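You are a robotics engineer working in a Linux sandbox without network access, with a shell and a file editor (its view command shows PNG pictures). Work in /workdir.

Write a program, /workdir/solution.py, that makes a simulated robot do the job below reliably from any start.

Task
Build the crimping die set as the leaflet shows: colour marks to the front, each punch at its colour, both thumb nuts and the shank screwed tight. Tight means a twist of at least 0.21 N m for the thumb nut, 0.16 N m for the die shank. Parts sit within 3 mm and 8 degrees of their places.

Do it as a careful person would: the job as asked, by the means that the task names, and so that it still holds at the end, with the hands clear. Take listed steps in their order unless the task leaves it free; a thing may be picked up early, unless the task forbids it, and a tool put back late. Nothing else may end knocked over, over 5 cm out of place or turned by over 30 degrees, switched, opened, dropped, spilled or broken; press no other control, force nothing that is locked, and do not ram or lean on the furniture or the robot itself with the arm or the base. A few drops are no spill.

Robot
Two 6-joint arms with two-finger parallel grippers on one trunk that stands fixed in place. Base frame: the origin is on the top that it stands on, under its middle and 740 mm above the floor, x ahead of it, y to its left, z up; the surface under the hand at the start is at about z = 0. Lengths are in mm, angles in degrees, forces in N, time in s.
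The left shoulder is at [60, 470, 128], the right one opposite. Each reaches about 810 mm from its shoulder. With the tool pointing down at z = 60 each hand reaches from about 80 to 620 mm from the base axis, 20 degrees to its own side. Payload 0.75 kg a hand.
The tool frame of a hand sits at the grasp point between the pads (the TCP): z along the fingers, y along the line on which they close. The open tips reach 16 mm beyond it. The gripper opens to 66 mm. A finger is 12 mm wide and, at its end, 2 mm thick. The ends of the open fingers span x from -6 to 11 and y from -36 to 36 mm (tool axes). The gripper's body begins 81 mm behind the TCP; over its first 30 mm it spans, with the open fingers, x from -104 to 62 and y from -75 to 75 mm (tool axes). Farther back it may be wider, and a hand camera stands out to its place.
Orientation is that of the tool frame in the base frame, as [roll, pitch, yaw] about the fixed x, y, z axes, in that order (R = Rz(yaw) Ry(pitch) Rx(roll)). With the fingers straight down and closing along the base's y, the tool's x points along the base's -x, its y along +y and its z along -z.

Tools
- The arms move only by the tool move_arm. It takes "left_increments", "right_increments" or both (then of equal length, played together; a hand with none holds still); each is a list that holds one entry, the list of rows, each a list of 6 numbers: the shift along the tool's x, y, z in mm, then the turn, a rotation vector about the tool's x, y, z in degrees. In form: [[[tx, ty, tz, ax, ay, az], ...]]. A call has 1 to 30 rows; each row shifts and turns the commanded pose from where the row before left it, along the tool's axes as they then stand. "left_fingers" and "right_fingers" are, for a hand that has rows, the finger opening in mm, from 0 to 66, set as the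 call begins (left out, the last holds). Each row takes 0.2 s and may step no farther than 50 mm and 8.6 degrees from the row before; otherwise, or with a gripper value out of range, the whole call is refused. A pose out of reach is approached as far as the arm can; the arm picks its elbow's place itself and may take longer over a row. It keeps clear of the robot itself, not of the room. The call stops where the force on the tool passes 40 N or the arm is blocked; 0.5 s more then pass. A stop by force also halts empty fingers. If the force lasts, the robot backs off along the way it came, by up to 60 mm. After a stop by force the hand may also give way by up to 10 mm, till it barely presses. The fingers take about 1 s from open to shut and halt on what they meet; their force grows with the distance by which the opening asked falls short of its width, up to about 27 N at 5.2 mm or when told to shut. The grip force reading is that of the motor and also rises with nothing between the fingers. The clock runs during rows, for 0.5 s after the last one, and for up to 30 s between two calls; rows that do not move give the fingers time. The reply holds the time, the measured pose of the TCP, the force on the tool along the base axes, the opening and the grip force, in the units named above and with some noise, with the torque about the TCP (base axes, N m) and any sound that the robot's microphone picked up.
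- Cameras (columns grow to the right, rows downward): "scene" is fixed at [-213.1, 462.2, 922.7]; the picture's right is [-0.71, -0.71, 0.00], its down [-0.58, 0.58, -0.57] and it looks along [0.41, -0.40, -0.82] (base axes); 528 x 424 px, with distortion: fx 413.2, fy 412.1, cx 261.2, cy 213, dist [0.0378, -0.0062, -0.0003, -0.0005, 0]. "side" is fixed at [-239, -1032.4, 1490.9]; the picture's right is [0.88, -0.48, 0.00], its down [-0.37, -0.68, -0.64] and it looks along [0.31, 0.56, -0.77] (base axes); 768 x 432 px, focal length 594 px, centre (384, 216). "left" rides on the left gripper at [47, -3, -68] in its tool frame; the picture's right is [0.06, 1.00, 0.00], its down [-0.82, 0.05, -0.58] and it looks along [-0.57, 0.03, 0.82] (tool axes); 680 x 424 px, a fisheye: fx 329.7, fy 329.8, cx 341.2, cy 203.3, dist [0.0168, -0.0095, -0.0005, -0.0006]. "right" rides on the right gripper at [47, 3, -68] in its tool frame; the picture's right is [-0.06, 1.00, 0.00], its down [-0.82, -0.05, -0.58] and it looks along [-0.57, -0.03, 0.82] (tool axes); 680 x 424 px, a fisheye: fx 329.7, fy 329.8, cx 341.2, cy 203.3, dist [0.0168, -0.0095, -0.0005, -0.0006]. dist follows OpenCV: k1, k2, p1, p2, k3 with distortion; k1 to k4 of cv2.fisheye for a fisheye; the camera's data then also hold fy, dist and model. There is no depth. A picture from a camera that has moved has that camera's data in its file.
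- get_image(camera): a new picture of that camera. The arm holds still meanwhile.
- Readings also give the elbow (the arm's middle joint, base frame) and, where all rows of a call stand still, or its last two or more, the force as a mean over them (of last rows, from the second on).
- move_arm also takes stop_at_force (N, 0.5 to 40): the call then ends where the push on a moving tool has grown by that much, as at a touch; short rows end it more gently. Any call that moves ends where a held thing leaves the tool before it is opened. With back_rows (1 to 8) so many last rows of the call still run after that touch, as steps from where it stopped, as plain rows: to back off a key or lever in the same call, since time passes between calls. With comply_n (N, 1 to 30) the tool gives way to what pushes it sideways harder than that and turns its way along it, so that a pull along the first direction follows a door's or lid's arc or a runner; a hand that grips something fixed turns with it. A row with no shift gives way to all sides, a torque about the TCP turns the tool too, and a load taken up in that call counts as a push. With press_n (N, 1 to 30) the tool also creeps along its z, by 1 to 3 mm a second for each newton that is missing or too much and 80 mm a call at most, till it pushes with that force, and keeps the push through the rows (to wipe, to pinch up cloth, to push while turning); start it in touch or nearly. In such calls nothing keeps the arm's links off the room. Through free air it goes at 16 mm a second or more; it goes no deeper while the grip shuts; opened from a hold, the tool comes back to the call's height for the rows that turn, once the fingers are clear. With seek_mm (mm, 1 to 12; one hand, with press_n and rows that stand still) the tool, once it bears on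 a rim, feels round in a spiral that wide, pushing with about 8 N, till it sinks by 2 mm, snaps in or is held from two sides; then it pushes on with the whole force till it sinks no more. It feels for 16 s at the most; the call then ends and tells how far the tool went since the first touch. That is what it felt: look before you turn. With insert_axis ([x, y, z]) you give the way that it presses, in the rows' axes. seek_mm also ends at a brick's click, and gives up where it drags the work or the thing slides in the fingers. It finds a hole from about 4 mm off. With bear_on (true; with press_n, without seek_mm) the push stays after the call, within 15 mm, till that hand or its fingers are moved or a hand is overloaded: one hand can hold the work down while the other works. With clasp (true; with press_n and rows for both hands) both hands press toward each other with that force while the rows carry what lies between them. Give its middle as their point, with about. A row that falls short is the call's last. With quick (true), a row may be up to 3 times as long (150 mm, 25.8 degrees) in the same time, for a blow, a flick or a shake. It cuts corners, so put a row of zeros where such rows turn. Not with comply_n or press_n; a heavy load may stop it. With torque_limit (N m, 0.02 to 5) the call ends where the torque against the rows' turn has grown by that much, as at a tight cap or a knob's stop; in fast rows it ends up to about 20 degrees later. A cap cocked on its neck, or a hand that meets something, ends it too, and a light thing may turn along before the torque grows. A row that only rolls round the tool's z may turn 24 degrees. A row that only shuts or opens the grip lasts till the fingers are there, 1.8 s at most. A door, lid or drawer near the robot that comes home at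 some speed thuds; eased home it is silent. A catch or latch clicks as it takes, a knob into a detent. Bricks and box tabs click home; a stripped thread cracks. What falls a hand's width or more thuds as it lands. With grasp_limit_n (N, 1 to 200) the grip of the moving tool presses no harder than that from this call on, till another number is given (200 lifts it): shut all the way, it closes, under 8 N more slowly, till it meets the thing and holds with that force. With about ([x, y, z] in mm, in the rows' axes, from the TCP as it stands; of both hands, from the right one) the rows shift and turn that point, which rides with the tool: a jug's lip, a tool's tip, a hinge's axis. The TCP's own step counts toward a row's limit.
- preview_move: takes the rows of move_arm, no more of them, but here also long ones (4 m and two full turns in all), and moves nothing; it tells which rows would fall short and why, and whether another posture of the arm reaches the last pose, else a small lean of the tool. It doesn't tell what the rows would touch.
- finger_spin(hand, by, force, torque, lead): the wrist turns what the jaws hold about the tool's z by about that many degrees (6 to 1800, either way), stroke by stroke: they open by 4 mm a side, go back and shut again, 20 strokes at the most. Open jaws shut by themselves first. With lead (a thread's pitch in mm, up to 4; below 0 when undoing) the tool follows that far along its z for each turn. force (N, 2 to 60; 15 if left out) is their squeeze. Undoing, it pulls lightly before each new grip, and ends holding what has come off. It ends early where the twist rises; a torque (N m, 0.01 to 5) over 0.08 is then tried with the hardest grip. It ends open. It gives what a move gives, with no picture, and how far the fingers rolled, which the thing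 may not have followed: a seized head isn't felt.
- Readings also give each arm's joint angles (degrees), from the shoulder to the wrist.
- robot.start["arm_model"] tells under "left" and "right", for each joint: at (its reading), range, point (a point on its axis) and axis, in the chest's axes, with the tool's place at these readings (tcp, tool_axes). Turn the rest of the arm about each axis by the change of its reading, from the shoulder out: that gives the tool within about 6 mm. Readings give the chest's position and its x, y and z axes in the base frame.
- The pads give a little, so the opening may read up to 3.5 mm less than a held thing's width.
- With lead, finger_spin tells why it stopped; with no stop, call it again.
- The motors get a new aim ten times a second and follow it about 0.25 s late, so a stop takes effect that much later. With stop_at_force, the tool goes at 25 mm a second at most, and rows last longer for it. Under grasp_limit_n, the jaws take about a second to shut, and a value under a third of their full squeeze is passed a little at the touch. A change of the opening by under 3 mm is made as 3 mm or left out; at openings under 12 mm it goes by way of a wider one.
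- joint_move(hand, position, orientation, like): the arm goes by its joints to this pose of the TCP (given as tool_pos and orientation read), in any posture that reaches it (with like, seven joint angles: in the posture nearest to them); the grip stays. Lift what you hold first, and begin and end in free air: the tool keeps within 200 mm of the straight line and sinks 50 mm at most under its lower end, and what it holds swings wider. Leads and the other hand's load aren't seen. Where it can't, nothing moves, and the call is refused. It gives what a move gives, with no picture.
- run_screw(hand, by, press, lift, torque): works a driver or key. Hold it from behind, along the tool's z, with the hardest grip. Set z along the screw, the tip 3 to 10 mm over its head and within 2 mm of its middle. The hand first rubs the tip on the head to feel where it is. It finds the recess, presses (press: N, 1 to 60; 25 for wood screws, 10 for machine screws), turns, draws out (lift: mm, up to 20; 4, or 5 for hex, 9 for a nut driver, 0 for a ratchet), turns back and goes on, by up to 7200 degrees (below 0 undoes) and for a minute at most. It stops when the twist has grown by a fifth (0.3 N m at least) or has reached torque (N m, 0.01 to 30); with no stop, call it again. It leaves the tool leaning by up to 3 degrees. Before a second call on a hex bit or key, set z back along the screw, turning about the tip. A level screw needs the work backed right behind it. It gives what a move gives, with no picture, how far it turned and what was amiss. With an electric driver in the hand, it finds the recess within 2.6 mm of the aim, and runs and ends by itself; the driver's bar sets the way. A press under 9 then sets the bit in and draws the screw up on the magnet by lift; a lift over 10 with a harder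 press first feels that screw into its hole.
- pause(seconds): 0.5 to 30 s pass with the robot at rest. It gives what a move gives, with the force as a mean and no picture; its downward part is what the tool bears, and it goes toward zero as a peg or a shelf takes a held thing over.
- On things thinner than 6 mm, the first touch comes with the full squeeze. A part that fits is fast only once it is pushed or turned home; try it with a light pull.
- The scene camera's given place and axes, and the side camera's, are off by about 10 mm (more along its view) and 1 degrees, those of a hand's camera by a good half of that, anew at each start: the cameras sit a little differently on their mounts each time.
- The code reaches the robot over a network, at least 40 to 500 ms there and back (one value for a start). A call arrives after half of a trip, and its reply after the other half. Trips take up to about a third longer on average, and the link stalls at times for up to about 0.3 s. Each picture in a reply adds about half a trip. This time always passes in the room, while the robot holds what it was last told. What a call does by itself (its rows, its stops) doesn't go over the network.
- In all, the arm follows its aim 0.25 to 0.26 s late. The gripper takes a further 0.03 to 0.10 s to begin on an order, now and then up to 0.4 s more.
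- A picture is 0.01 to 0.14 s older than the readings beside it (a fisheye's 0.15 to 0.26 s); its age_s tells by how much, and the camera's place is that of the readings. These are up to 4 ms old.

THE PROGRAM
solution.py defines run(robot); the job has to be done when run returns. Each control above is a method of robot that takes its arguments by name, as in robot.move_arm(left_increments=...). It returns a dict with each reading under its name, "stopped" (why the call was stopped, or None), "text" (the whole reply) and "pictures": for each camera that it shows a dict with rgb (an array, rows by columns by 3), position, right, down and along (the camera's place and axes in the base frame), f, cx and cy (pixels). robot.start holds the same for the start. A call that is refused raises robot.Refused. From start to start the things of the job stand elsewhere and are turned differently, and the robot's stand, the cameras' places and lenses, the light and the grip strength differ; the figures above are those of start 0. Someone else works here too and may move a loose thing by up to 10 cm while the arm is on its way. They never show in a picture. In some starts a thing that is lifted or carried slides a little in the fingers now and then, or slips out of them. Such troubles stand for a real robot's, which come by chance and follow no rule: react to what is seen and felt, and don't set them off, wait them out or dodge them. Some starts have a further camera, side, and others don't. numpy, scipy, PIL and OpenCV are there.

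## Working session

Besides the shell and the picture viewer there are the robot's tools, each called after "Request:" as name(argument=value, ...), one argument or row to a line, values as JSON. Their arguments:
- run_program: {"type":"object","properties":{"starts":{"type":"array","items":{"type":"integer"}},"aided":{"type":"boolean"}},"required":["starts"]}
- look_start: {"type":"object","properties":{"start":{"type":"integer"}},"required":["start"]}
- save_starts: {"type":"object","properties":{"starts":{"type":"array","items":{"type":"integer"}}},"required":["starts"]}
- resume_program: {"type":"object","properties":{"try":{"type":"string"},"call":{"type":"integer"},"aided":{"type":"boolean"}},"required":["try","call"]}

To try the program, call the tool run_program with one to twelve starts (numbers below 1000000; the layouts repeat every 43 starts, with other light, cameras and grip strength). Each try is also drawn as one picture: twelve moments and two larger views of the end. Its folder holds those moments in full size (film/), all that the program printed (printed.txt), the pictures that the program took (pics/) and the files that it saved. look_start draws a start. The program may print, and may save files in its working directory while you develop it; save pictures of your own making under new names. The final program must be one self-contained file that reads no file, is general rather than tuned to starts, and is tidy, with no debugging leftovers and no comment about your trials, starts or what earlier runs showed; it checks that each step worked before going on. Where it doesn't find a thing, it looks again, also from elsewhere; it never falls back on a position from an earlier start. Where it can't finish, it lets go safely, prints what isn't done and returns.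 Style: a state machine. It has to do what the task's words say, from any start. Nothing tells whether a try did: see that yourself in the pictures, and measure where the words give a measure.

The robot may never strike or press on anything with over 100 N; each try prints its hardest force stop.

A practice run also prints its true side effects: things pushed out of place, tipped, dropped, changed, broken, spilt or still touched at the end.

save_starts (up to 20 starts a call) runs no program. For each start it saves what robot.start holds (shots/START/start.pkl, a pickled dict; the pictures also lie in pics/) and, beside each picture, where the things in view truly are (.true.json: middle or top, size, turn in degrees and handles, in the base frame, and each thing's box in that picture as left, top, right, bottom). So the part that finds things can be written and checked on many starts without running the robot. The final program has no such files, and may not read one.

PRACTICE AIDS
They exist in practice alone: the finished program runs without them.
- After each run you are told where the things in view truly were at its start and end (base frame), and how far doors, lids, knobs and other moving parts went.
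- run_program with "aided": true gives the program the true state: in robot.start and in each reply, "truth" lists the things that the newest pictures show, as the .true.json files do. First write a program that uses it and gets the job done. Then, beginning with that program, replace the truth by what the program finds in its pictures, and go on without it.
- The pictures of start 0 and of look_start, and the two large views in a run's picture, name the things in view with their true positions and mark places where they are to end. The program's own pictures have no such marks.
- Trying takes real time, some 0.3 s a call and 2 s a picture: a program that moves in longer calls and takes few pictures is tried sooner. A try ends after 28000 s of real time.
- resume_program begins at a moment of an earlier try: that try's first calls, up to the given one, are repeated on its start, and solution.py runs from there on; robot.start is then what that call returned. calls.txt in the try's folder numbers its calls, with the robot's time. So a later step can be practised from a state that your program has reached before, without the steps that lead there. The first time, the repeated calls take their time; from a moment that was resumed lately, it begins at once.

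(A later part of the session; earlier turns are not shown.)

```bash
cd /workdir && cat src/9_job.py
```

```text
# ---------------------------------------------------------------- the job

TRIES, RELAYS = 7, 8        # setbacks, and moves by way of the table, allowed within one step of the leaflet
SEARCH_LEANS = (-12, 0, 12), (22, 12, 0), (6, 18, -12)
STROKE = 114.0              # how far the wrist turns either way when it screws: as much as one call can watch
SPARE_TORQUE = 0.11         # applied beyond what counts as tight, in N m


class Job:
    """The state machine. Each state is a method that returns the next state, or raises Trouble."""

    def __init__(self, robot):
        self.cell = Cell(robot)
        self.bench = self.cell.bench
        self.step = self.part = self.move = None
        self.seat = None            # the part's pose on the shoe that is aimed at
        self.shoe = None            # the shoe's pose as the working arm last saw it
        self.setbacks = self.relays = 0
        self.refused = []           # postures that did not work
        self.tight = set()
        self.idle_torque = 0.1      # what the wrist reads while it turns freely

    @property
    def arm(self):
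        return self.cell.arm

    def open_steps(self):
        done = [part.step for part in self.bench.parts if part.step]
        return [step for step in STEPS if step not in done or (step.torque and step not in self.tight)]

    def run(self, state):
        while state:
            note(f"== {state.__name__} t={self.arm.t:.0f} calls={CALLS[0]}"); snapshot(self, state)  #D
            try:
                state = state()
            except Exception as trouble:        # whatever went wrong, the hands are to end safe and clear
                if not isinstance(trouble, Trouble): note("TROUBLE CRASH", __import__("traceback").format_exc())  #D
                print(f"{state.__name__}: {trouble}")
                note("TROUBLE", trouble); self.troubles = getattr(self, "troubles", 0) + 1  #D
                if self.troubles > STOP_AFTER: break  #D
                self.setbacks += 1
                state = None if state == self.finish else self.recover if self.setbacks <= TRIES else self.finish
        missing = [step.kind.name for step in self.open_steps()]
        print("Not done: " + ", ".join(missing) if missing else "The die set is built.")

    def survey(self):
        cell, bench = self.cell, self.bench
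        views = cell.survey()
        for arm in cell.arms:
            arm.sightings.clear()
            cell.sight_fingers(arm, views)
        bare, seen = bare_table(views + cell.calibrate_on_shoe(views))
        leaflet = find_leaflet(bare, seen)
        if leaflet is not None:
            bench.leaflet = leaflet_shape().moved(leaflet)
        bench.bare, self.shoe = bare, bench.shoe
        bench.update(views)
        note("memory", __import__("resource").getrusage(0).ru_maxrss // 1024)  #D
        pickle.dump((self.bench.shoe, {a.side: a.errors for a in cell.arms}), open("cal.pkl", "wb"))  #D
        return self.choose

    def choose(self):
        """Picks the next part and plans its move; like parts may take each other's seats."""
        steps = sorted(self.open_steps(), key=lambda step: not (self.part and self.part.step is step))
        if not steps:
            return self.finish
        if STOP_AT == len(STEPS) - len(steps): return None  #D
        self.step = steps[0]
        if self.part and self.part.step is self.step:
            return self.return_to_thread
        parts = [part for part in self.bench.loose if part.kind is self.step.kind]
        if not parts or any(part.searches < 2 for part in self.bench.missing):
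            return self.search
        parts = [part for part in parts if self.bench.by_shoe(part.pose[:3, 3], 8)] or parts
        options = [(self.planner(part, step).plan(), part, step) for part in parts for step in steps if step.kind is part.kind]
        options = [option for option in options if option[0]]
        if not options and (self.refused or not all(part.cramped for part in parts)):
            self.refused.clear()
            for part in parts:
                part.cramped = True
            return self.choose
        options = options or self.clearing(parts)
        if not options:
            self.part = parts[self.setbacks % len(parts)]
            return self.shove
        self.move, self.part, self.step = min(options, key=lambda option: option[0].cost)
        self.seat = inverse(self.bench.shoe) @ self.move.target
        note("plan", self.part.kind.name, self.part.rest.name, self.part.place[:2, 3], self.move.arm.side, self.move.cost, self.move.rest and self.move.rest.name, self.move.target[:3, 3], self.move.arm.joints_for(self.move.target @ self.move.grasp))  #D
        return self.approach

    def planner(self, part, step, *ignored):
        return Planner(self.cell.arms, self.bench, part, step, self.refused, ignored)

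    def clearing(self, blocked):
        """A move that takes away a neighbour that is in the way of one of the blocked parts, best one that alone is."""
        options = []
        for part in blocked:
            spaces = {other: other.shape.clearance(part.shape.cloud, 90) for other in self.bench.loose if other is not part and other.kind is not RACK}
            near = [other for other, space in spaces.items() if space < 90]
            if near and self.planner(part, self.step, *near).plan():
                options += [(self.planner(part, self.step, other).plan() is None, spaces[other], other, part) for other in near]
        for _, _, other, part in sorted(options, key=lambda option: option[:2]):
            if move := self.planner(other, self.step).put_aside(part):
                return [(move, other, self.step)]
        return []

    def shove(self):
        """Pushes a part that cannot be gripped where it lies a little way along the table; it is then looked for anew."""
        cell, part, move = self.cell, self.part, self.planner(self.part, self.step).shove()
        if not move:
            part.rest = None
            raise Trouble(f"no way to move the {part.kind.name}")
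        stroke = (move.target - part.pose)[:3, 3]
        note("shove", part.kind.name, part.place[:2, 3], stroke, move.arm.side, move.cost, (part.pose @ move.grasp)[:3, 2])  #D
        self.hover(move, 0)
        start, top, part.rest = part.pose @ move.grasp, np.vstack(part.shape.corners)[:, 2].max(), None
        self.arm.close_in(shift(z=top + 3) @ start, opening=0)
        if self.arm.lower(start, lambda left: 4, force=5) < 5:
            idle = self.arm.force
            for share in np.linspace(0.1, 1, 10):
                self.arm.nudge(shift(*share * stroke) @ start)
                note("  pushed", self.arm.miss(start), self.arm.force - idle)  #D
                if norm(self.arm.force - idle) > 14:
                    break
            part.place = shift(*share * stroke) @ part.place
        return self.relayed()

    def search(self):
        """Looks for a missing part: where it was last known to be, on the shoe, and then over the whole table.

        Each search looks at another slant. A part that is not due yet is left for later after two of them.
        """
        part = min(self.bench.missing, key=lambda part: (min(part.searches, 2), part.kind is not self.step.kind))
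        leans = SEARCH_LEANS[part.searches % len(SEARCH_LEANS)]
        spots = [] if part.place is None else list(part.place[:2, 3] + ((0, 0), (-90, 0), (0, 110), (90, 0), (0, -110)))
        spots.insert(1 if spots and self.bench.by_shoe(part.place[:3, 3], 40) else len(spots), None)
        seats = [shift(z=z) @ step.seat for step in self.open_steps() if step.kind is part.kind is self.step.kind
                 for z in np.linspace(0, THREAD_LENGTH, 3 if step.torque else 1)]
        for spot in spots + [(x, side * y) for side in (-1, 1) for x, y in SURVEY_SPOTS]:
            if self.cell.inspect_shoe(part, seats) if spot is None else self.cell.look_for(part, np.r_[spot, 0.0], leans):
                part.searches = 0
                return self.take_in(part)
        part.searches += 1
        raise Trouble(f"the {part.kind.name} was not found")

    def take_in(self, part):
        """A part that was found may have fallen into a seat that is due."""
        placed = inverse(self.bench.shoe) @ part.pose
        for step in self.open_steps():
            if step.kind is part.kind is self.step.kind and step.holds(placed):
                self.part, self.step, self.seat = part, step, step.seat @ about_z(heading(placed))
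                part.step, part.rest, part.place = step, None, shift(z=THREAD_LENGTH * bool(step.torque)) @ self.seat
                return self.choose if step.torque else self.next_step
        return self.choose

    def next_step(self):
        self.setbacks, self.relays, self.refused, self.cell.strictness = 0, 0, [], 1.0
        self.arm.aim_known = False
        return self.choose

    def hover(self, move, opening):
        """Brings the hand high over the part, as wide open as there is room for, and looks that the part lies as planned."""
        planned = self.part.pose
        hover = shift(z=HOVER) @ planned @ move.grasp
        self.cell.use(move.arm)
        self.cell.travel(hover, OPEN if KEEP_OUT.clearance(apply(hover, gripper_cloud(OPEN))) > 20 else opening)
        self.sight_part(planned)

    def approach(self):
        """Brings the open fingers over the part, and looks twice on the way."""
        part, move, opening = self.part, self.move, spans(self.part, self.move.grasp)[1]
        self.hover(move, opening)
        over = np.vstack(part.shape.corners)[:, 2].max() - apply(part.pose @ move.grasp, TIP)[2] + 4
        self.arm.close_in(shift(z=over + 7) @ part.pose @ move.grasp, tolerance=2, opening=opening)
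        self.sight_part(part.pose)
        self.arm.close_in(shift(z=over) @ part.pose @ move.grasp)
        return self.grasp

    def sight_part(self, expected):
        part = self.part
        if not self.cell.sight_part(self.arm.look(), part):
            part.rest = None
            raise Trouble(f"the {part.kind.name} is not where it was")
        change = twist(inverse(expected) @ part.pose)
        if norm(change[:3]) > 9 or norm(change[3:]) > 12:
            raise Trouble(f"the {part.kind.name} lies otherwise than planned")

    def refuse(self):
        """Notes that the part could not be taken like this; its place is to be found anew."""
        self.refused.append((self.arm.side, self.arm.joints))
        self.part.rest = None

    def grasp(self):
        arm, part = self.arm, self.part
        width, opening = spans(part, self.move.grasp)
        left = arm.lower(part.pose @ self.move.grasp, lambda left: 6 if left > 8 else 3, force=6)
        if left > 3.5:
            self.refuse()
            raise Trouble(f"the fingers met something beside the {part.kind.name}")
        arm.set_fingers(0)
        note("  gap", arm.friction * 10, arm.gap, width, arm.grip, twist(inverse(part.pose @ self.move.grasp) @ arm.tool))  #D
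        if not -4.5 < arm.gap - width < 1.5:
            arm.set_fingers(opening)
            self.refuse()
            raise Trouble(f"the fingers did not close on the {part.kind.name}")
        held = inverse(arm.tool) @ part.pose
        planned = inverse(self.move.grasp)
        planned[[0, 2], 3] = held[[0, 2], 3]
        self.cell.load, self.cell.held, arm.weight = part, planned, part.kind.weight
        part.place, part.rest = part.pose, None
        return self.lift

    def lift(self):
        if self.part.kind in PUNCHES:
            self.arm.rise(30, step=6)
        else:
            self.arm.rise(8)
        self.cell.get_clear(0)
        self.arm.rise(35)
        self.check_load(self.arm.look())
        if 100 + STEPS.index(self.step) in DROP and not getattr(self.part, "dropped", 0) and not self.move.rest:  #D
            arm = self.arm; self.part.dropped = 1; r = np.random.default_rng(int(arm.t * 10)); self.troubles = getattr(self, "troubles", 0) - 1  #D
            tools = [shift(z=r.uniform(30, 70)) @ arm.tool @ pose(turn=r.uniform(28, 50) * np.r_[unit(r.normal(size=2)), 0]) for _ in range(20)]  #D
            self.cell.travel(next(t for t in tools if arm.room(t) > 5 and free_space(self.bench.obstacles() + KEEP_OUT, self.cell.cloud(), t) > 15)); arm.set_fingers(arm.gap + 12); arm.set_fingers(0); raise Trouble("DROP " + self.step.kind.name)  #D
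        return self.set_down if self.move.rest else self.align

    def check_load(self, view):
        if self.arm.gap < 3 or not self.cell.sight_load(view):
            raise Trouble(f"the {self.part.kind.name} is not seen between the fingers")

    def set_down(self):
        """Sets the held part on the table. If it is unclear how it hangs, or much has gone wrong with it, it is then looked at anew."""
        cell, arm, part, move = self.cell, self.arm, self.part, self.move
        hover = shift(z=HOVER) @ move.target @ inverse(cell.held)
        if arm.room(hover) < -1:
            raise Trouble(f"the {part.kind.name} has tipped too far in the fingers to be set down as planned")
        cell.travel(hover)
        if arm.gap < 3:
            raise Trouble(f"the {part.kind.name} has left the fingers")
        seen = cell.sight_load(arm.look())
        goal, middle = move.target @ inverse(cell.held), apply(cell.held, (0, 0, part.kind.height / 2))
        left = arm.lower(shift(z=-4) @ goal, lambda left: 7 if left > 16 and seen else 2.5, force=4, points=middle) - 4
        if left > 8.5 and seen:
            self.bench.rule_out(move.target[:3, 3])
            raise Trouble(f"the {part.kind.name} met something over the table")
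        self.let_go()
        sure = seen and self.setbacks < 3 and move.rest.name != "askew"
        part.rest, part.place, part.cramped = move.rest if sure else None, move.place, False
        return self.relayed()

    def relayed(self):
        self.back_off(50)
        self.relays += 1
        if self.relays > RELAYS:
            raise Trouble(f"the {self.step.kind.name} gets no nearer to its seat")
        return self.choose

    def let_go(self, by=None):
        """Opens the fingers by so much, or as far as there is room."""
        arm, obstacles = self.arm, self.bench.obstacles(self.part)
        arm.weight = 0.0
        arm.relax()
        roomy = (by for by in (26, 21, 16) if obstacles.clearance(apply(arm.tool, gripper_cloud(arm.gap + by)) + (0, 0, 3)) > 3)
        arm.set_fingers(arm.gap + (by or next(roomy, 11)))
        self.cell.load = None

    def back_off(self, height):
        self.arm.rise(16, step=8)
        self.arm.rise(height - 16)

    def seat_tool(self):
        """The tool's pose that would put the held part in its seat."""
        return self.shoe @ self.seat @ inverse(self.cell.held)

    def feet(self):
        """Points of the held part that have to be right for it to go in, in the tool frame."""
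        reach = 0.75 * self.part.kind.shape.bounds[:, 1, 0].max() * bool(self.part.kind.period)
        return apply(self.cell.held, [(-reach, 0, 0), (reach, 0, 0)])

    def sight_shoe(self, view, without=None):
        self.shoe = self.cell.sight_assembly(view, self.shoe, without)
        if self.shoe is None:
            raise Trouble("the shoe is not where it was")

    def sight_seat(self):
        """Takes a picture, and measures in it both the held part and its seat."""
        cell, view = self.cell, self.arm.look()
        self.check_load(view)
        self.sight_shoe(view)
        for host in (part for part in self.bench.parts if part.kind is self.step.host):
            fit = cell.sight_seated(view, self.shoe, host, (0.7, 0.7, 0.7, 0.4, 0.4, 0.5))
            if fit.support > 0.5:
                self.shoe = self.shoe @ fit.pose @ inverse(host.place)

    def peek_at_seat(self, over):
        """A plate hides the shoe from the hand's camera: the seat is measured from either side of it."""
        cell, shoes = self.cell, []
        obstacles, cloud = self.bench.obstacles(), cell.cloud()
        for side in (1, -1):
            back, across = unit(over[:3, 0] * (1, 1, 0)), side * over[:3, 1] * (1, 1, 0)
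            tools = [shift(*a * back + b * across) @ over for a, b in ((55, 65), (25, 65), (55, 45), (0, 60), (90, 45))]
            tool = next((tool for tool in tools if self.arm.room(tool) > 1 and free_space(obstacles, cloud, tool) > 10), None)
            if tool is not None:
                cell.travel(tool)
                self.sight_seat()
                shoes.append(self.shoe)
        if not shoes:
            raise Trouble("there is no room to look past the plate")
        self.shoe = shoes[0] @ untwist(twist(inverse(shoes[0]) @ shoes[-1]) / 2)

    def align(self):
        """Brings the held part over its seat, looking from ever nearer."""
        cell, arm, step = self.cell, self.arm, self.step
        self.shoe = self.bench.shoe
        heights = np.linspace(max(PILLAR_TOP + 8 - step.seat[2, 3], step.entry + 32), step.entry + ENTRY_HOVER, 6)
        height = next((z for z in heights if arm.room(shift(z=z) @ self.seat_tool()) > 1), heights[-1])
        hidden = step.kind in PLATES
        sight = (lambda: self.check_load(arm.look())) if hidden else self.sight_seat
        if hidden:
            self.peek_at_seat(shift(z=min(height, step.entry + 22)) @ self.seat_tool())
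        cell.travel(shift(z=height) @ self.seat_tool())
        if DROP and not getattr(self.part, "dropped", 0) and step.kind not in (PUNCH_PLATE, TOP_PLATE) and STEPS.index(step) in DROP:  #D
            self.part.dropped = 1; r = np.random.default_rng(int(arm.t * 10)); arm.nudge(shift(*r.normal(size=2) * r.choice([4, 25]), 8) @ arm.tool); arm.set_fingers(arm.gap + 12); arm.set_fingers(0); self.troubles = getattr(self, "troubles", 0) - 1; raise Trouble("DROP " + step.kind.name)  #D
        sight()
        arm.close_in(shift(z=max(step.entry + 5, step.snug + 11)) @ self.seat_tool(), self.feet(), tolerance=1.5)
        if step.snug + 13 < step.entry:
            if arm.lower(shift(z=step.snug + 11) @ self.seat_tool(), lambda left: 7, force=5, points=self.feet()) > 4:
                raise Trouble(f"the {step.kind.name} does not go over the pillar's end")
        sight()
        arm.close_in(shift(z=step.snug + (4 if step.kind is PUNCH_PLATE else 2.5)) @ self.seat_tool(), self.feet(), tolerance=0.5)
        return self.insert

    def push_in(self, force):
        """Lowers the held part until it bears on something; gives how far it then is beside its seat and over it."""
        arm, step = self.arm, self.step
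        arm.lower(shift(z=-3) @ self.seat_tool(), lambda left: FINE_STEP if left > step.snug else 3 if left < 11 or step.torque else 7,
                  force=force, points=self.feet(), guided=step.snug - 3)
        self.cell.sight_load(arm.look())
        note("  left", *arm.miss(self.seat_tool(), self.feet()))  #D
        return arm.miss(self.seat_tool(), self.feet())

    def insert(self):
        """Lowers the part into its seat, or onto its thread. Where it sticks, the hand pushes harder or rubs it about.

        The punch plate is rubbed in at once: it would tip in the fingers if only one of its holes found its bush.
        """
        step, left, drift = self.step, 0.0, np.zeros(2)
        home, force = (THREAD_LENGTH + 3.5, 4) if step.torque else (step.drop + 3, 7)
        for rubbing in (step.kind is PUNCH_PLATE, True, True):
            if rubbing:
                height, radius = (step.snug + 0.5, 3.7) if step.kind in PLATES else (left, 3)
                drift = np.clip(self.arm.rub(shift(*-drift, height - 4) @ self.seat_tool(), radius), -3.5, 3.5)
                note("  rub", *self.arm.miss(self.seat_tool(), self.feet()), drift)  #D
            aside, left = self.push_in(force)
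            if home < left < step.snug - 0.3:
                aside, left = self.push_in(force + 4)
            if left <= home or aside > 5:
                break
        if aside > 5 or left > max(home, min(8, step.snug - 4)):
            raise Trouble(f"the {step.kind.name} sticks {aside:.0f} mm beside its seat and {left:.0f} mm over it")
        if step.kind is NUT and left < 1.5:
            self.cell.held = self.cell.held @ shift(z=NUT.height - left) @ about_y(180)
            raise Trouble("the thumb nut slides down the stud: it must be upside down")
        return self.start_thread if step.torque else self.release

    def start_thread(self):
        """Gives the part its first turn while it is still pressed onto the stud."""
        arm, part = self.arm, self.part
        arm.roll(min(150, arm.joints[5] + 120), down=0.5, torque_limit=0.2)
        self.let_go(14)
        part.step, part.place = self.step, shift(z=THREAD_LENGTH) @ self.seat
        return self.run_down

    def around_thread(self):
        """The tool's pose in which the fingers lie around the part on its thread, rolled as they are."""
        tool = levelled(self.arm.tool @ about_x(180)) @ about_x(180)
        height = max(self.part.place[2, 3], self.step.seat[2, 3] + 3) + self.part.kind.pinch + TIP[2]
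        tool[:3, 3] = apply(self.shoe, np.r_[self.step.seat[:2, 3], height])
        return tool

    def return_to_thread(self):
        """Brings an open hand back to a part that is on its thread but not tight yet."""
        cell, part, move = self.cell, self.part, self.planner(self.part, self.step).rejoin()
        if not move:
            self.refused.clear()
            raise Trouble(f"no way to reach the {part.kind.name} on its thread")
        cell.use(move.arm)
        self.shoe = self.bench.shoe
        cell.travel(shift(z=part.kind.height + 10) @ move.target @ move.grasp, part.kind.width + 16)
        if not self.sight_thread():
            part.step, part.place = None, move.target
            raise Trouble(f"the {part.kind.name} is not on its thread")
        self.arm.close_in(shift(z=part.kind.height - part.kind.pinch + 6) @ self.around_thread())
        self.arm.lower(self.around_thread(), lambda left: 4, force=5)
        return self.run_down

    def sight_thread(self):
        """Measures how far the part on the thread still is from its seat; tells whether it is seen there."""
        cell, part, view = self.cell, self.part, self.arm.look()
        self.sight_shoe(view, without=part)
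        fit = cell.sight_seated(view, self.shoe, part, (0.7, 0.7, 3, 1, 1, 1))
        risen = fit.pose[2, 3] > part.place[2, 3] + 3
        if fit.support > (0.6 if risen else 0.3):
            part.place = shift(z=np.clip(fit.pose[2, 3] - self.seat[2, 3], 0, THREAD_LENGTH)) @ self.seat
        return fit.support > 0.3

    def regrip(self, angle):
        """Turns the open hand to this angle, centres it on the part and shuts it."""
        arm, kind = self.arm, self.part.kind
        arm.roll(angle)
        goal = self.around_thread()
        for _ in range(4):
            aside, over = arm.miss(goal, (0, 0, 8))
            if aside < 1 and abs(over) < 1.8:
                break
            arm.nudge(goal)
        if max(np.abs(arm.miss(goal, (0, 0, 8)))) > 4:
            raise Trouble(f"the fingers do not get around the {kind.name}")
        arm.set_fingers(0)
        note("  regrip", *arm.miss(goal, (0, 0, 8)), arm.gap, arm.force)  #D
        if abs(arm.gap - kind.width) > 2.5:
            self.let_go(14)
            raise Trouble(f"the fingers did not close on the {kind.name}")

    def run_down(self):
        """Screws the part down, stroke by stroke, until it starts to resist."""
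        arm, part = self.arm, self.part
        for _ in range(16):
            arm.roll(0)
            self.sight_thread()
            self.regrip(-STROKE)
            lead = THREAD_PITCH * STROKE / 180
            free = arm.roll(STROKE, down=lead + 1, torque_limit=0.15)
            note("  stroke", free, arm.joints[5], arm.torque[2], arm.gap, arm.force)  #D
            resisting = not free or arm.torque[2] > self.idle_torque + 0.1
            if not resisting:
                self.idle_torque = 0.7 * self.idle_torque + 0.3 * arm.torque[2]
            self.let_go(14)
            if resisting:
                return self.tighten
            part.place = shift(z=-lead) @ part.place
        raise Trouble(f"the {part.kind.name} does not come to its seat")

    def twist_up(self):
        """Turns on in small steps, never back, until the twist is safely over what is asked or the fingers slip."""
        arm, gap, twists = self.arm, self.arm.gap, [0.0]
        while max(twists) - 0.15 < twists[-1] < self.step.torque + SPARE_TORQUE and arm.gap > gap - 1.2 and len(twists) < 22:
            arm.roll(arm.aim[5] + 3.5)
            twists.append(arm.torque[2] - self.idle_torque)
        note("  tighten", self.idle_torque, np.array(twists) * 10, gap, arm.gap, arm.force)  #D
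        arm.set_fingers(arm.gap + 14)
        arm.relax()
        return max(twists)

    def tighten(self):
        step = self.step
        for angle in (0, 11, -17, 28):
            self.arm.roll(angle)
            self.sight_thread()
            self.regrip(angle)
            reached = self.twist_up()
            if reached < 0.08:
                return self.run_down
            if self.part.place[2, 3] > self.seat[2, 3] + 4.2:
                raise Trouble(f"the {step.kind.name} jams before its seat")
            if reached > step.torque + 0.75 * SPARE_TORQUE:
                self.tight.add(step)
                self.part.place = self.seat
                self.back_off(45)
                return self.verify
        raise Trouble(f"the fingers slip on the {step.kind.name}")

    def release(self):
        part = self.part
        self.let_go()
        part.step, part.place = self.step, self.seat
        self.back_off(45)
        return self.verify

    def verify(self):
        """Checks that the part sits in its seat: from where the hand is, then also from elsewhere."""
        cell, part, agreeing, expected = self.cell, self.part, 0, 0
        target = apply(self.shoe @ self.seat, (0, 0, part.kind.height / 2))
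        for leans in (None, (15, 25), (-12, 0)):
            view = cell.view_of(self.arm, target, (170, 210, 260), leans) if leans else self.arm.look()
            shoe = view and cell.sight_assembly(view, self.bench.shoe, without=part)
            if shoe is not None:
                fit = cell.sight_seated(view, shoe, part, (1.5, 1.5, 3, 3, 3, 3))
                off = twist(inverse(self.seat) @ fit.pose)
                placed = norm(off[:2]) < 3.2 and -4 < off[2] < (5.5 if self.step.torque or part.kind is BUSH else 4) and norm(off[3:]) < 7
                agreeing += fit.support * fit.count * (placed and not cell.is_other_plate(view, part.kind, shoe @ fit.pose))
                expected += fit.count
                if agreeing > 0.45 * expected + 4:
                    self.shoe = shoe
                    return self.next_step
        self.tight.discard(self.step)
        part.step, part.place, self.shoe = None, self.bench.shoe @ self.seat, None
        raise Trouble(f"the {part.kind.name} is not seen in its seat")

    def recover(self):
        """Gets the hand clear after a setback, and works out what is in it."""
        cell, arm, part = self.cell, self.arm, self.part
        if self.bench.bare is None:
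            return self.survey
        cell.strictness = np.interp(self.setbacks, (1, 4), (1, 0.65))
        hemmed_in = "robot's body" in arm.text
        if hemmed_in or "out of reach" in arm.text:
            self.refused.append((arm.side, arm.joints))
        arm.set_fingers(arm.opening)
        if hemmed_in:
            cell.shy_away()
        if cell.load and arm.gap < 3:
            part.place, cell.load, arm.weight = arm.tool @ cell.held, None, 0.0
            note("LOST", part.kind.name, part.place[:3, 3], apply(inverse(self.bench.shoe), part.place[:3, 3]))  #D
        cell.get_clear()
        arm.aim_known = False
        if self.shoe is None:
            self.shoe = cell.find_shoe_again()
        if not cell.load:
            return self.choose
        overturned = (arm.tool @ cell.held)[2, 2] < 0 and part.kind not in PUNCHES
        return self.put_down if self.move.rest or overturned or (self.setbacks % 3 == 0 and part.kind not in PUNCHES) else self.align

    def put_down(self):
        """Plans to set the held part on the table, so that it can be taken anew."""
        move = self.planner(self.part, self.step).put_down(self.arm, inverse(self.cell.held))
        if not move:
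            raise Trouble(f"no place to put the {self.part.kind.name} down")
        self.move = move
        return self.set_down

    def finish(self):
        """Sets down whatever is still in the hand, and takes the hands clear."""
        if self.cell.load:
            try:
                self.cell.get_clear()
                self.put_down()()
            except Trouble:
                self.arm.lower(shift(z=-400) @ self.arm.tool, lambda left: 6, force=4)
                self.let_go()
        self.cell.get_clear()
        self.cell.park()


def run(robot):
    job = Job(robot)
    job.run(job.survey)
```

```bash
cd /workdir && cat build.py src/99_dev.py && sed -n 225,240p runs/062_start54/notes.txt && python build.py r=062_start54/1518 drop=116 && ls runs/062_start54 | head -30
```

```text
import glob,sys,re
opt=dict(a.split('=') for a in sys.argv[1:] if '=' in a)
src=''.join(open(f).read() for f in sorted(glob.glob('src/[0-9]*.py'),key=lambda f:f.replace('99','z')))
res=glob.glob('/workdir/runs/'+opt['r'].replace('/','*/s')+'.pkl')[0] if 'r' in opt else None
src+=f"DROP = [{opt.get('drop','')}]  #D\n"
src+=f"RESUME, STATE, STOP_AT, STOP_AFTER = {res!r}, {opt.get('state')!r}, {opt.get('at',99)}, {opt.get('after',99)}  #D\n"
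if 'final' in sys.argv: src=''.join(l for l in src.splitlines(True) if not l.rstrip().endswith('#D'))
compile(src,'s','exec')
if 'lib' not in sys.argv: open('solution.py','w').write(src)
if 'final' not in sys.argv: open('tmp/lib.py','w').write(src)
if opt.get('state')=='probe': open('solution.py','a').write(open('tmp/probe.py').read()+'Job.probe=probe\n')
def _fixed(robot):  #D
    kinds = list(dict.fromkeys([s.kind for s in STEPS] + [RACK]))  #D
    return [robot, Arm, Bench, Cell, Job, Part, Move, Shape] + kinds + STEPS + [r for k in kinds for r in k.rests[:2 if k in PUNCHES else 9]] + [Rest] + [k.rests[2] for k in PUNCHES]  #D
def snapshot(job, state):  #D
    ids = {id(o): i for i, o in enumerate(_fixed(job.arm.robot))}  #D
    class P(pickle.Pickler):  #D
        def persistent_id(self, o): return ids.get(id(o))  #D
    P(open(f"s{CALLS[0]}.pkl", "wb")).dump((job, state.__name__, CALLS[0]))  #D
def restore(robot, path):  #D
    fixed = _fixed(robot)  #D
    class U(pickle.Unpickler):  #D
        def persistent_load(self, i): return fixed[i]  #D
    job, name, CALLS[0] = U(open(path, "rb")).load()  #D
    return job, name  #D
_run = run  #D
def run(robot):  #D
    if robot.start["t"] < 1: return _run(robot)  #D
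    job, name = restore(robot, RESUME)  #D
    for k, v in vars(Job(robot)).items(): vars(job).setdefault(k, v)  #D
    for k, v in vars(Cell(robot)).items(): vars(job.cell).setdefault(k, v)  #D
    for a in job.cell.arms: [vars(a).setdefault(k, v) for k, v in vars(Arm(robot, a.side)).items()]  #D
    job.run(getattr(job, STATE or name))  #D
STOPPED right move_arm stopped in row 6 (right hand): the torque grew by the amount asked; the commanded pose is now the measured one []
  stroke False -82.55 -0.31 29.40 [-0.5 -0.2 -0.4]
== tighten t=2253 calls=1501
  shoe 78 0.80 177 [ 0.5  0.2 -0.3  0.   0.  -0.1]
  seated 78 thumb nut 0.68 38 [ 0.2  0.2 -0.  -0.1  0.2]
  regrip 0.52 0.80 30.00 [ 1.2  4.1 -0.3]
  tighten 0.08 [ 0.  -0.2  0.1  3.6] 30.00 29.40 [2.7 2.8 1.9]
== verify t=2274 calls=1517
  shoe 79 0.77 293 [-0.3 -0.1  1.3  0.1 -0.1  0.1]
  seated 79 thumb nut 0.75 36 [ 0.1  0.2  0.2  1.6 -0.4]
== next_step t=2274 calls=1518
== choose t=2274 calls=1518
== choose t=2274 calls=1518
TROUBLE no way to move the thumb nut
== recover t=2274 calls=1518
== choose t=2276 calls=1519
calls.txt
film
film.png
log.pkl
notes.txt
pics
printed.txt
s1047.pkl
s1049.pkl
s1068.pkl
s1080.pkl
s1088.pkl
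s1094.pkl
s1101.pkl
s1119.pkl
s1132.pkl
s1138.pkl
s1145.pkl
s1156.pkl
s1175.pkl
s1182.pkl
s1195.pkl
s1213.pkl
s1218.pkl
s1221.pkl
s1229.pkl
s1235.pkl
s1238.pkl
s1260.pkl
s1269.pkl
```

```bash
cd /workdir && cat src/7_plan.py
```

```text
# ---------------------------------------------------------------- choosing arm, grasp and way

HOVER = 55.0            # over a grasp, where the part is looked at
ENTRY_HOVER = 14.0      # over the height at which a part starts to engage
SHOVE = 55.0            # how far a part is pushed that cannot be gripped where it lies
RELAY_COST = 10.0
IN_SIGHT = TIP + np.array([(10, y, -6) for y in (-7, 0, 7)])     # points that the camera should see at work
FITTING_LEANS, CARRYING_LEANS, TURNING_LEANS = (0, 10, -10, 18, 25), (0, 12, -12, 24, -24, 34, 42), (-38, -34, 52, 56)
NEXT_REST = {"lying": "upright", "on end": "upright", "on its side": "on end"}


@dataclass
class Move:
    """One pick and place. grasp is the tool's pose in the part's frame; target the part's pose at the end."""
    arm: Arm
    grasp: np.ndarray
    target: np.ndarray
    cost: float
    rest: Rest = None       # how it will lie on the table; None if it goes to its seat
    place: np.ndarray = None


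def cheapest(moves):
    return min((move for move in moves if move), key=lambda move: move.cost, default=None)


def any_move(_, relays=3):
    """Stands in for moves that are not planned yet."""
    return Move(None, None, None, relays * RELAY_COST)


def spans(part, grasp):
    """The part's width between the pads, and the opening with which the fingers come down around it."""
    width = 2 * part.kind.shape.moved(inverse(grasp)).half_width(PAD)
    return width, min(OPEN, width + (10 if part.cramped else 18))


def strain(q):
    """How awkward a posture is for careful work."""
    stretched, straight, flat_wrist = (45 - q[2]) / 12, (30 - q[2]) / 3, (35 - q[4]) / 15
    near_limit, past_mast = (14 - joint_room(q)) / 7, (abs(q[0]) - 84) / 2 * (q[2] < 105)
    return np.square(np.maximum([stretched, straight, flat_wrist, near_limit, past_mast, abs(q[5]) / 140], 0)).sum()


class Planner:
    """Plans the next move of one part among the things on the bench."""

    def __init__(self, arms, bench, part, step, refused, ignored=()):
        self.arms, self.bench, self.part, self.kind, self.step, self.refused = arms, bench, part, part.kind, step, refused
        self.obstacles = bench.obstacles(part, *ignored)
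        self.seat = bench.shoe @ step.seat

    def best_tool(self, arm, tools, cloud, hover, least):
        """Cost and index of the best of these tool poses, each reached straight down from hover above it."""
        ranked = []
        for index, tool in enumerate(tools):
            postures = [arm.joints_for(shift(z=z) @ tool) for z in (0, hover)]
            refused = any(abs(postures - q).max(1).min() < 9 for side, q in self.refused if side == arm.side)
            if min(map(joint_room, postures)) > 1 and not refused:
                ranked.append((max(map(strain, postures)), index))
        best = np.inf, None
        for cost, index in sorted(ranked):
            if cost >= best[0]:
                break
            points = apply(tools[index], cloud)
            if points[:, 2].min() < 1 or points[cloud[:, 2] < -30, 2].min() < 9:
                continue
            space = min(self.obstacles.clearance(points[cloud[:, 2] < limit] + (0, 0, z), 18) for z, limit in ((0, -3), (12, 20), (30, 20), (hover, 20)))
            base, mast = min(KEEP_OUT.clearance(points + (0, 0, z), 26) for z in (0, 25)), MAST.clearance(points, 40)
            if space > least and self.obstacles.clearance(points, 5) > 0.8 and base > (-3 if self.part.cramped else 9):
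                cramped = (max(0, 14 - space) / 4) ** 2 + ((26 - base) / 4) ** 2 + 40 * (base < 9) + ((40 - mast) / 10) ** 2
                hidden = self.obstacles.hides(apply(tools[index], arm.mount[:3, 3]), apply(tools[index], IN_SIGHT)).mean()
                best = min(best, (cost + cramped + 9 * hidden, index))
        return best

    def picks(self, arm, part, leans, turning, ends=(0,)):
        """Grasps by which the arm can take the part, at its middle or toward its ends, with their costs."""
        kind, placed = self.kind, shift(z=-part.place[2, 3] * (part.place[2, 3] < 4)) @ part.pose
        spinning = not kind.period and abs(placed[2, 2]) > 0.99
        across = placed[:3, 1] if kind.period or spinning else unit(np.cross(placed[:3, 2], (0, 0, 1)))
        across = across if abs(across[2]) < 0.7 else placed[:3, 2]
        middle = apply(placed, (0, 0, kind.height / 2))
        reach = np.vstack(part.shape.corners) - middle
        for lean, closing, end in product(leans, (across, -across)[:2 - spinning], (0,) if spinning else ends):
            back, tool = unit(np.cross((0, 0, 1), closing)), np.eye(4)
            tool[:3, :3] = np.column_stack([back, closing, np.cross(back, closing)]) @ rotation((0, -lean, 0))
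            ahead = back * (end or np.sign(lean) * (turning and not spinning and abs(lean) > 30))
            along = ahead * np.clip((reach @ ahead).max() - (4 if kind in PUNCHES else 8), 0, 27)
            if part.rest.name == "upright":
                tool[:3, 3] = apply(placed, (0, 0, kind.pinch)) + along - tool[:3, :3] @ (TIP * (not self.step.torque, 1, 1) - (0, 0, abs(lean) / 14))
                tool[2, 3] += max(0, placed[2, 3] + max(1.5, kind.pinch - 1.5) - apply(tool, shut_gripper_cloud())[:, 2].min())
            else:
                tool[:3, 3] = middle + along + (0, 0, max(0, reach[:, 2].max() - 14)) - tool[:3, :3] @ (TIP - (0, 0, 4))
            grasp = inverse(placed) @ tool
            turns = [about_z(angle) for angle in range(0, 360 if spinning else 1, 15)]
            cost, index = self.best_tool(arm, [placed @ turn @ grasp for turn in turns], gripper_cloud(spans(self.part, grasp)[1]), HOVER, 2 if part.cramped else 4)
            if index is not None:
                yield cost + 6 * abs(end), turns[index] @ grasp, lean

    def seating(self, arm, grasp):
        """Cost and pose of the best way to hold the part in its seat with this grasp."""
        targets = [self.seat @ about_z(angle) for angle in range(0, 360, self.kind.period or 15)]
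        cloud = gripper_cloud(min(OPEN, spans(self.part, grasp)[0] + 8))
        cost, index = self.best_tool(arm, [shift(z=self.step.drop) @ target @ grasp for target in targets], cloud, self.step.entry + ENTRY_HOVER, 2.5)
        return cost, None if index is None else targets[index]

    def direct(self, part):
        """The best move that takes the part straight to its seat. Only a punch may be turned upright on the way."""
        punch, turning = self.kind in PUNCHES, part.rest.name != "upright"
        if turning and not (punch and part.rest.name == "lying"):
            return None
        leans = TURNING_LEANS if turning else (0,) if self.step.torque else FITTING_LEANS + (33, 42) * punch
        best = None
        for lean, arm in product(leans, self.arms):
            leaning = 0 if turning else (lean / 10) ** 2
            if best is None or leaning < best.cost:
                for cost, grasp, _ in self.picks(arm, part, [lean], turning):
                    seating, target = self.seating(arm, grasp)
                    if target is not None:
                        best = cheapest([best, Move(arm, grasp, target, 0.5 * cost + seating + leaning)])
        return best

    def rejoin(self):
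        """The best move that brings an empty hand around the part on its thread."""
        grasp = shift(z=self.kind.pinch + TIP[2]) @ about_x(180)
        options = [(arm, *self.seating(arm, grasp)) for arm in self.arms]
        return cheapest(Move(arm, grasp, target, cost) for arm, cost, target in options if target is not None)

    def spots(self, rest, arms):
        """Free places on the table for the part, those handiest for the arms first."""
        def far(spot):
            return sum((max(0, abs(norm(spot - SHOULDER[arm.side][:2]) - 360) - 50) / 50) ** 2 for arm in arms) + norm(spot - self.seat[:2, 3]) / 400

        (x0, y0, _), (x1, y1, _) = rest.shape.bounds[:, 0].min(0) - 6, rest.shape.bounds[:, 1].max(0) + 6
        footprint = np.array(list(product(np.arange(x0, x1 + 8, 8), np.arange(y0, y1 + 8, 8), [8])))
        for spot in sorted(np.array(list(product(range(40, 520, 22), range(-440, 441, 22))), float), key=far):
            places = [on_table(*spot, yaw) for yaw in range(0, 360, 30)]
            if norm(spot) > 145 and self.obstacles.clearance(np.array([[*spot, 8]])) > 30:
                places = [place for place in places if self.bench.is_bare(apply(place, footprint)).all()
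                          and self.obstacles.clearance(apply(place, footprint)) > 16]
                if places:
                    yield places

    def ways(self, rest, grasp):
        """The part's poses, in the frame of this rest, that the grasp can set down from above with the fingers level."""
        kind = self.kind
        if rest.name == "askew":
            return [rest.part]
        spin = about_z(0 if kind.period else np.degrees(np.arctan2(grasp[0, 1], grasp[1, 1])))
        ends = [np.eye(4), about_y(180) @ shift(z=-kind.height)][:1 + kind.reversible]
        lies = [rest.part]
        if kind in PUNCHES and rest.name == "lying" and apply(grasp, TIP)[2] < kind.pinch - 5:
            lies = [shift(z=kind.width / 2) @ about_y(90) @ shift(z=-kind.height / 2)]      # level, so that the fingers stay off the table
        ways = [lie @ end @ about_z(turn) @ spin for lie, end, turn in product(lies, ends, (0,) if kind.period == 360 else (0, 180))]
        return [way for way in ways if (way @ grasp)[2, 2] < -0.5 and abs((way @ grasp)[2, 1]) < 0.1]

    def picks_toward(self, part, rest):
        """Arms and grasps by which the part can be taken up to be set down in this way."""
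        turning = rest is not part.rest
        leans = TURNING_LEANS if turning else CARRYING_LEANS if rest.name == "upright" else (0, 12, -12)
        if part.rest.name == "askew" or (part.cramped and not turning):
            leans = CARRYING_LEANS + TURNING_LEANS
        return [(arm, cost + (not turning) * (lean / 18) ** 2, grasp) for arm in self.arms
                for cost, grasp, lean in self.picks(arm, part, leans, turning, (0, 1, -1) if part.cramped else (0,)) if self.ways(rest, grasp)]

    def via_table(self, part, rest, then):
        """The best move that sets the part down to lie in this way; then gives the move that would follow."""
        picks = self.picks_toward(part, rest)
        return self.placing(picks, rest, rest is not part.rest, then) if picks else None

    def placing(self, picks, rest, turning, then):
        kind = self.kind
        fitter = min(self.arms, key=lambda arm: norm(self.seat[:2, 3] - SHOULDER[arm.side][:2]))
        carrier = min(picks, key=lambda pick: pick[1])[0]
        alike = not kind.period and rest.name in ("upright", "upside down")
        moves = []
        for places, _ in zip(self.spots(rest, [carrier] if turning else [carrier, fitter]), range(40)):
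            for group in [places] if alike else [[place] for place in places]:
                move = cheapest(self.setting(*pick, rest, group) for pick in picks)
                following = move and then(Part(kind, rest, move.place))
                if following:
                    move.cost += RELAY_COST + following.cost
                    moves.append(move)
            if len(moves) >= 5:
                break
        return cheapest(moves)

    def setting(self, arm, cost, grasp, rest, places):
        """The best move that sets the part down at one of the places with this grasp."""
        options = [(place, place @ way) for place, way in product(places, self.ways(rest, grasp))]
        cloud = gripper_cloud(spans(self.part, grasp)[1])
        placing, index = self.best_tool(arm, [target @ grasp for _, target in options], cloud, HOVER, 6)
        return None if index is None else Move(arm, grasp, options[index][1], 0.5 * (cost + placing), rest, options[index][0])

    def next_rest(self, part):
        name = NEXT_REST.get(part.rest.name, "on end" if self.kind.period else "lying")
        return next((rest for rest in self.kind.rests if rest.name == name), None)

    def onward(self, later):
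        """What follows once the part lies like this; None if it could not be taken from there."""
        if later.rest.name == "upright" or self.kind in PUNCHES:
            ready = self.direct(later)
        else:
            ready = self.next_rest(later) and self.picks_toward(later, self.next_rest(later)) and any_move(later)
        return ready or (self.picks_toward(later, later.rest) and any_move(later, 4))

    def turn_over(self, part):
        """A move that brings a part a quarter turn nearer to standing."""
        rest = self.next_rest(part)
        return rest and self.via_table(part, rest, self.onward)

    def put_down(self, arm, grasp):
        """A move that sets the held part down in any way that its grasp allows, even if the finger tips touch first; or else as it hangs."""
        hanging = self.kind.resting("askew", inverse(grasp @ about_x(180)))
        options = [*product((0, 5), self.kind.table_rests), (0, hanging), (5, hanging)]
        moves = (self.placing([(arm, 0, grasp @ shift(z=-slack))], rest, rest.name != "upright", any_move) for slack, rest in options)
        return next((move for move in moves if move), None)

    def put_aside(self, blocked):
        """A move that takes the part away from one that it blocks."""
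        rest = self.part.rest if self.part.rest in self.kind.table_rests else self.kind.table_rests[0]
        return self.via_table(self.part, rest, lambda later: apart(later.place, blocked.place) > 130 and any_move(later))

    def shove(self):
        """The best stroke of the shut fingers that pushes the part along the table to where it has more room."""
        part, shape, cloud, moves = self.part, self.part.shape, shut_gripper_cloud(), []
        tips = np.vstack([cloud[cloud[:, 2] > -40] - (0, 0, z) for z in (0, 10, 20)])
        for angle in range(0, 360, 15):
            way = rotation((0, 0, angle))[:, 0]
            rooms = [self.obstacles.clearance(shape.cloud + share * SHOVE * way, 70) for share in (0, 0.2, 0.5, 1)]
            if min(rooms) < min(0, rooms[0]) - 1.5 or not self.bench.is_on_table(Part(self.kind, part.rest, shift(*2 * SHOVE * way) @ part.place)):
                continue
            for yaw, lean in product(range(0, 360, 45), (0, 20, -20)):
                tool = pointing_down(angle + yaw, lean)
                tool[:3, 3] = *(part.place[:3, 3] - apply(tool, TIP))[:2], 3 - apply(tool, cloud)[:, 2].min()
                while shape.clearance(apply(tool, tips)) < 2.5:
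                    tool = shift(*-2 * way) @ tool
                for arm in self.arms:
                    cost = max(self.best_tool(arm, [shift(*share * SHOVE * way) @ tool], cloud, HOVER, 1.5)[0] for share in (0, 0.5, 1))
                    if cost < np.inf:
                        moves.append(Move(arm, inverse(part.pose) @ tool, shift(*SHOVE * way) @ part.pose, cost / 2 - rooms[-1]))
        return cheapest(moves)

    def plan(self):
        part, direct = self.part, self.direct(self.part)
        if part.rest.name == "askew":
            return next(filter(None, (self.via_table(part, rest, self.onward) for rest in self.kind.table_rests)), None)
        if self.kind in PUNCHES and part.rest.name != "upside down":
            return direct or self.via_table(part, self.kind.table_rests[0], self.direct)
        if part.rest.name != "upright":
            return self.turn_over(part) or self.via_table(part, part.rest, self.turn_over)
        if direct and direct.cost < RELAY_COST + 2:
            return direct
        return cheapest([direct, self.via_table(part, part.rest, self.direct)])
```

Request:
resume_program(
  try="062_start54",
  call=1518,
)

```text
start 54: the program ran to its end; ended at 3462 s after 567 calls; force stops 0; side effects: none; picture: runs/064_start54/film.png
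truly, at the start (base frame, mm): die shoe middle [312.0, -67.0, 63.0], turned 87.0 degrees; anvil middle [325.0, 254.0, 12.0], turned 136.0 degrees; strip guide middle [133.0, -49.0, 10.0], turned 21.0 degrees; stop post middle [366.0, 157.0, 20.0], turned 16.0 degrees; die spring middle [548.0, 144.0, 25.0], turned -124.0 degrees; guide bush middle [349.0, 371.0, 14.0], turned 117.0 degrees; strip guide middle [315.0, 191.0, 10.0], turned -8.0 degrees; stop post middle [210.0, -117.0, 20.0], turned 54.0 degrees; die spring middle [407.0, 231.0, 25.0], turned -180.0 degrees; guide bush middle [79.0, 289.0, 14.0], turned -136.0 degrees; punch plate middle [419.0, 96.0, 6.0], turned -92.0 degrees; wire punch middle [283.0, -384.0, 26.0], turned -83.0 degrees; sleeve punch middle [273.0, -301.0, 26.0], turned -82.0 degrees; trim punch middle [278.0, -342.0, 26.0], turned -82.0 degrees; top plate middle [432.0, -230.0, 11.0], turned -77.0 degrees; thumb nut middle [240.0, -225.0, 8.0], turned -36.0 degrees
truly, at the end (base frame, mm): die shoe middle [313.0, -67.0, 63.0], turned 87.0 degrees; anvil middle [313.0, -67.0, 34.0], turned -93.0 degrees; strip guide middle [275.0, -64.0, 32.0], turned 86.0 degrees; stop post middle [310.0, -114.0, 42.0], turned -35.0 degrees; die spring middle [309.0, -143.0, 47.0], turned -95.0 degrees; guide bush middle [317.0, 9.0, 86.0], turned 86.0 degrees; strip guide middle [350.0, -69.0, 32.0], turned 87.0 degrees; stop post middle [315.0, -18.0, 42.0], turned 68.0 degrees; die spring middle [317.0, 10.0, 47.0], turned 120.0 degrees; guide bush middle [308.0, -143.0, 86.0], turned -152.0 degrees; punch plate middle [314.0, -68.0, 83.0], turned 86.0 degrees; wire punch middle [312.0, -92.0, 77.0], turned -128.0 degrees; sleeve punch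 middle [313.0, -68.0, 77.0], turned -162.0 degrees; trim punch middle [316.0, -44.0, 77.0], turned 25.0 degrees; top plate middle [313.0, -67.0, 110.0], turned -93.0 degrees; thumb nut middle [317.0, 9.0, 117.0], turned 152.0 degrees
approach: the thumb nut is not where it was
approach: the thumb nut is not where it was
approach: the thumb nut is not where it was
approach: the thumb nut is not where it was
lift: DROP shank
The die set is built.
```

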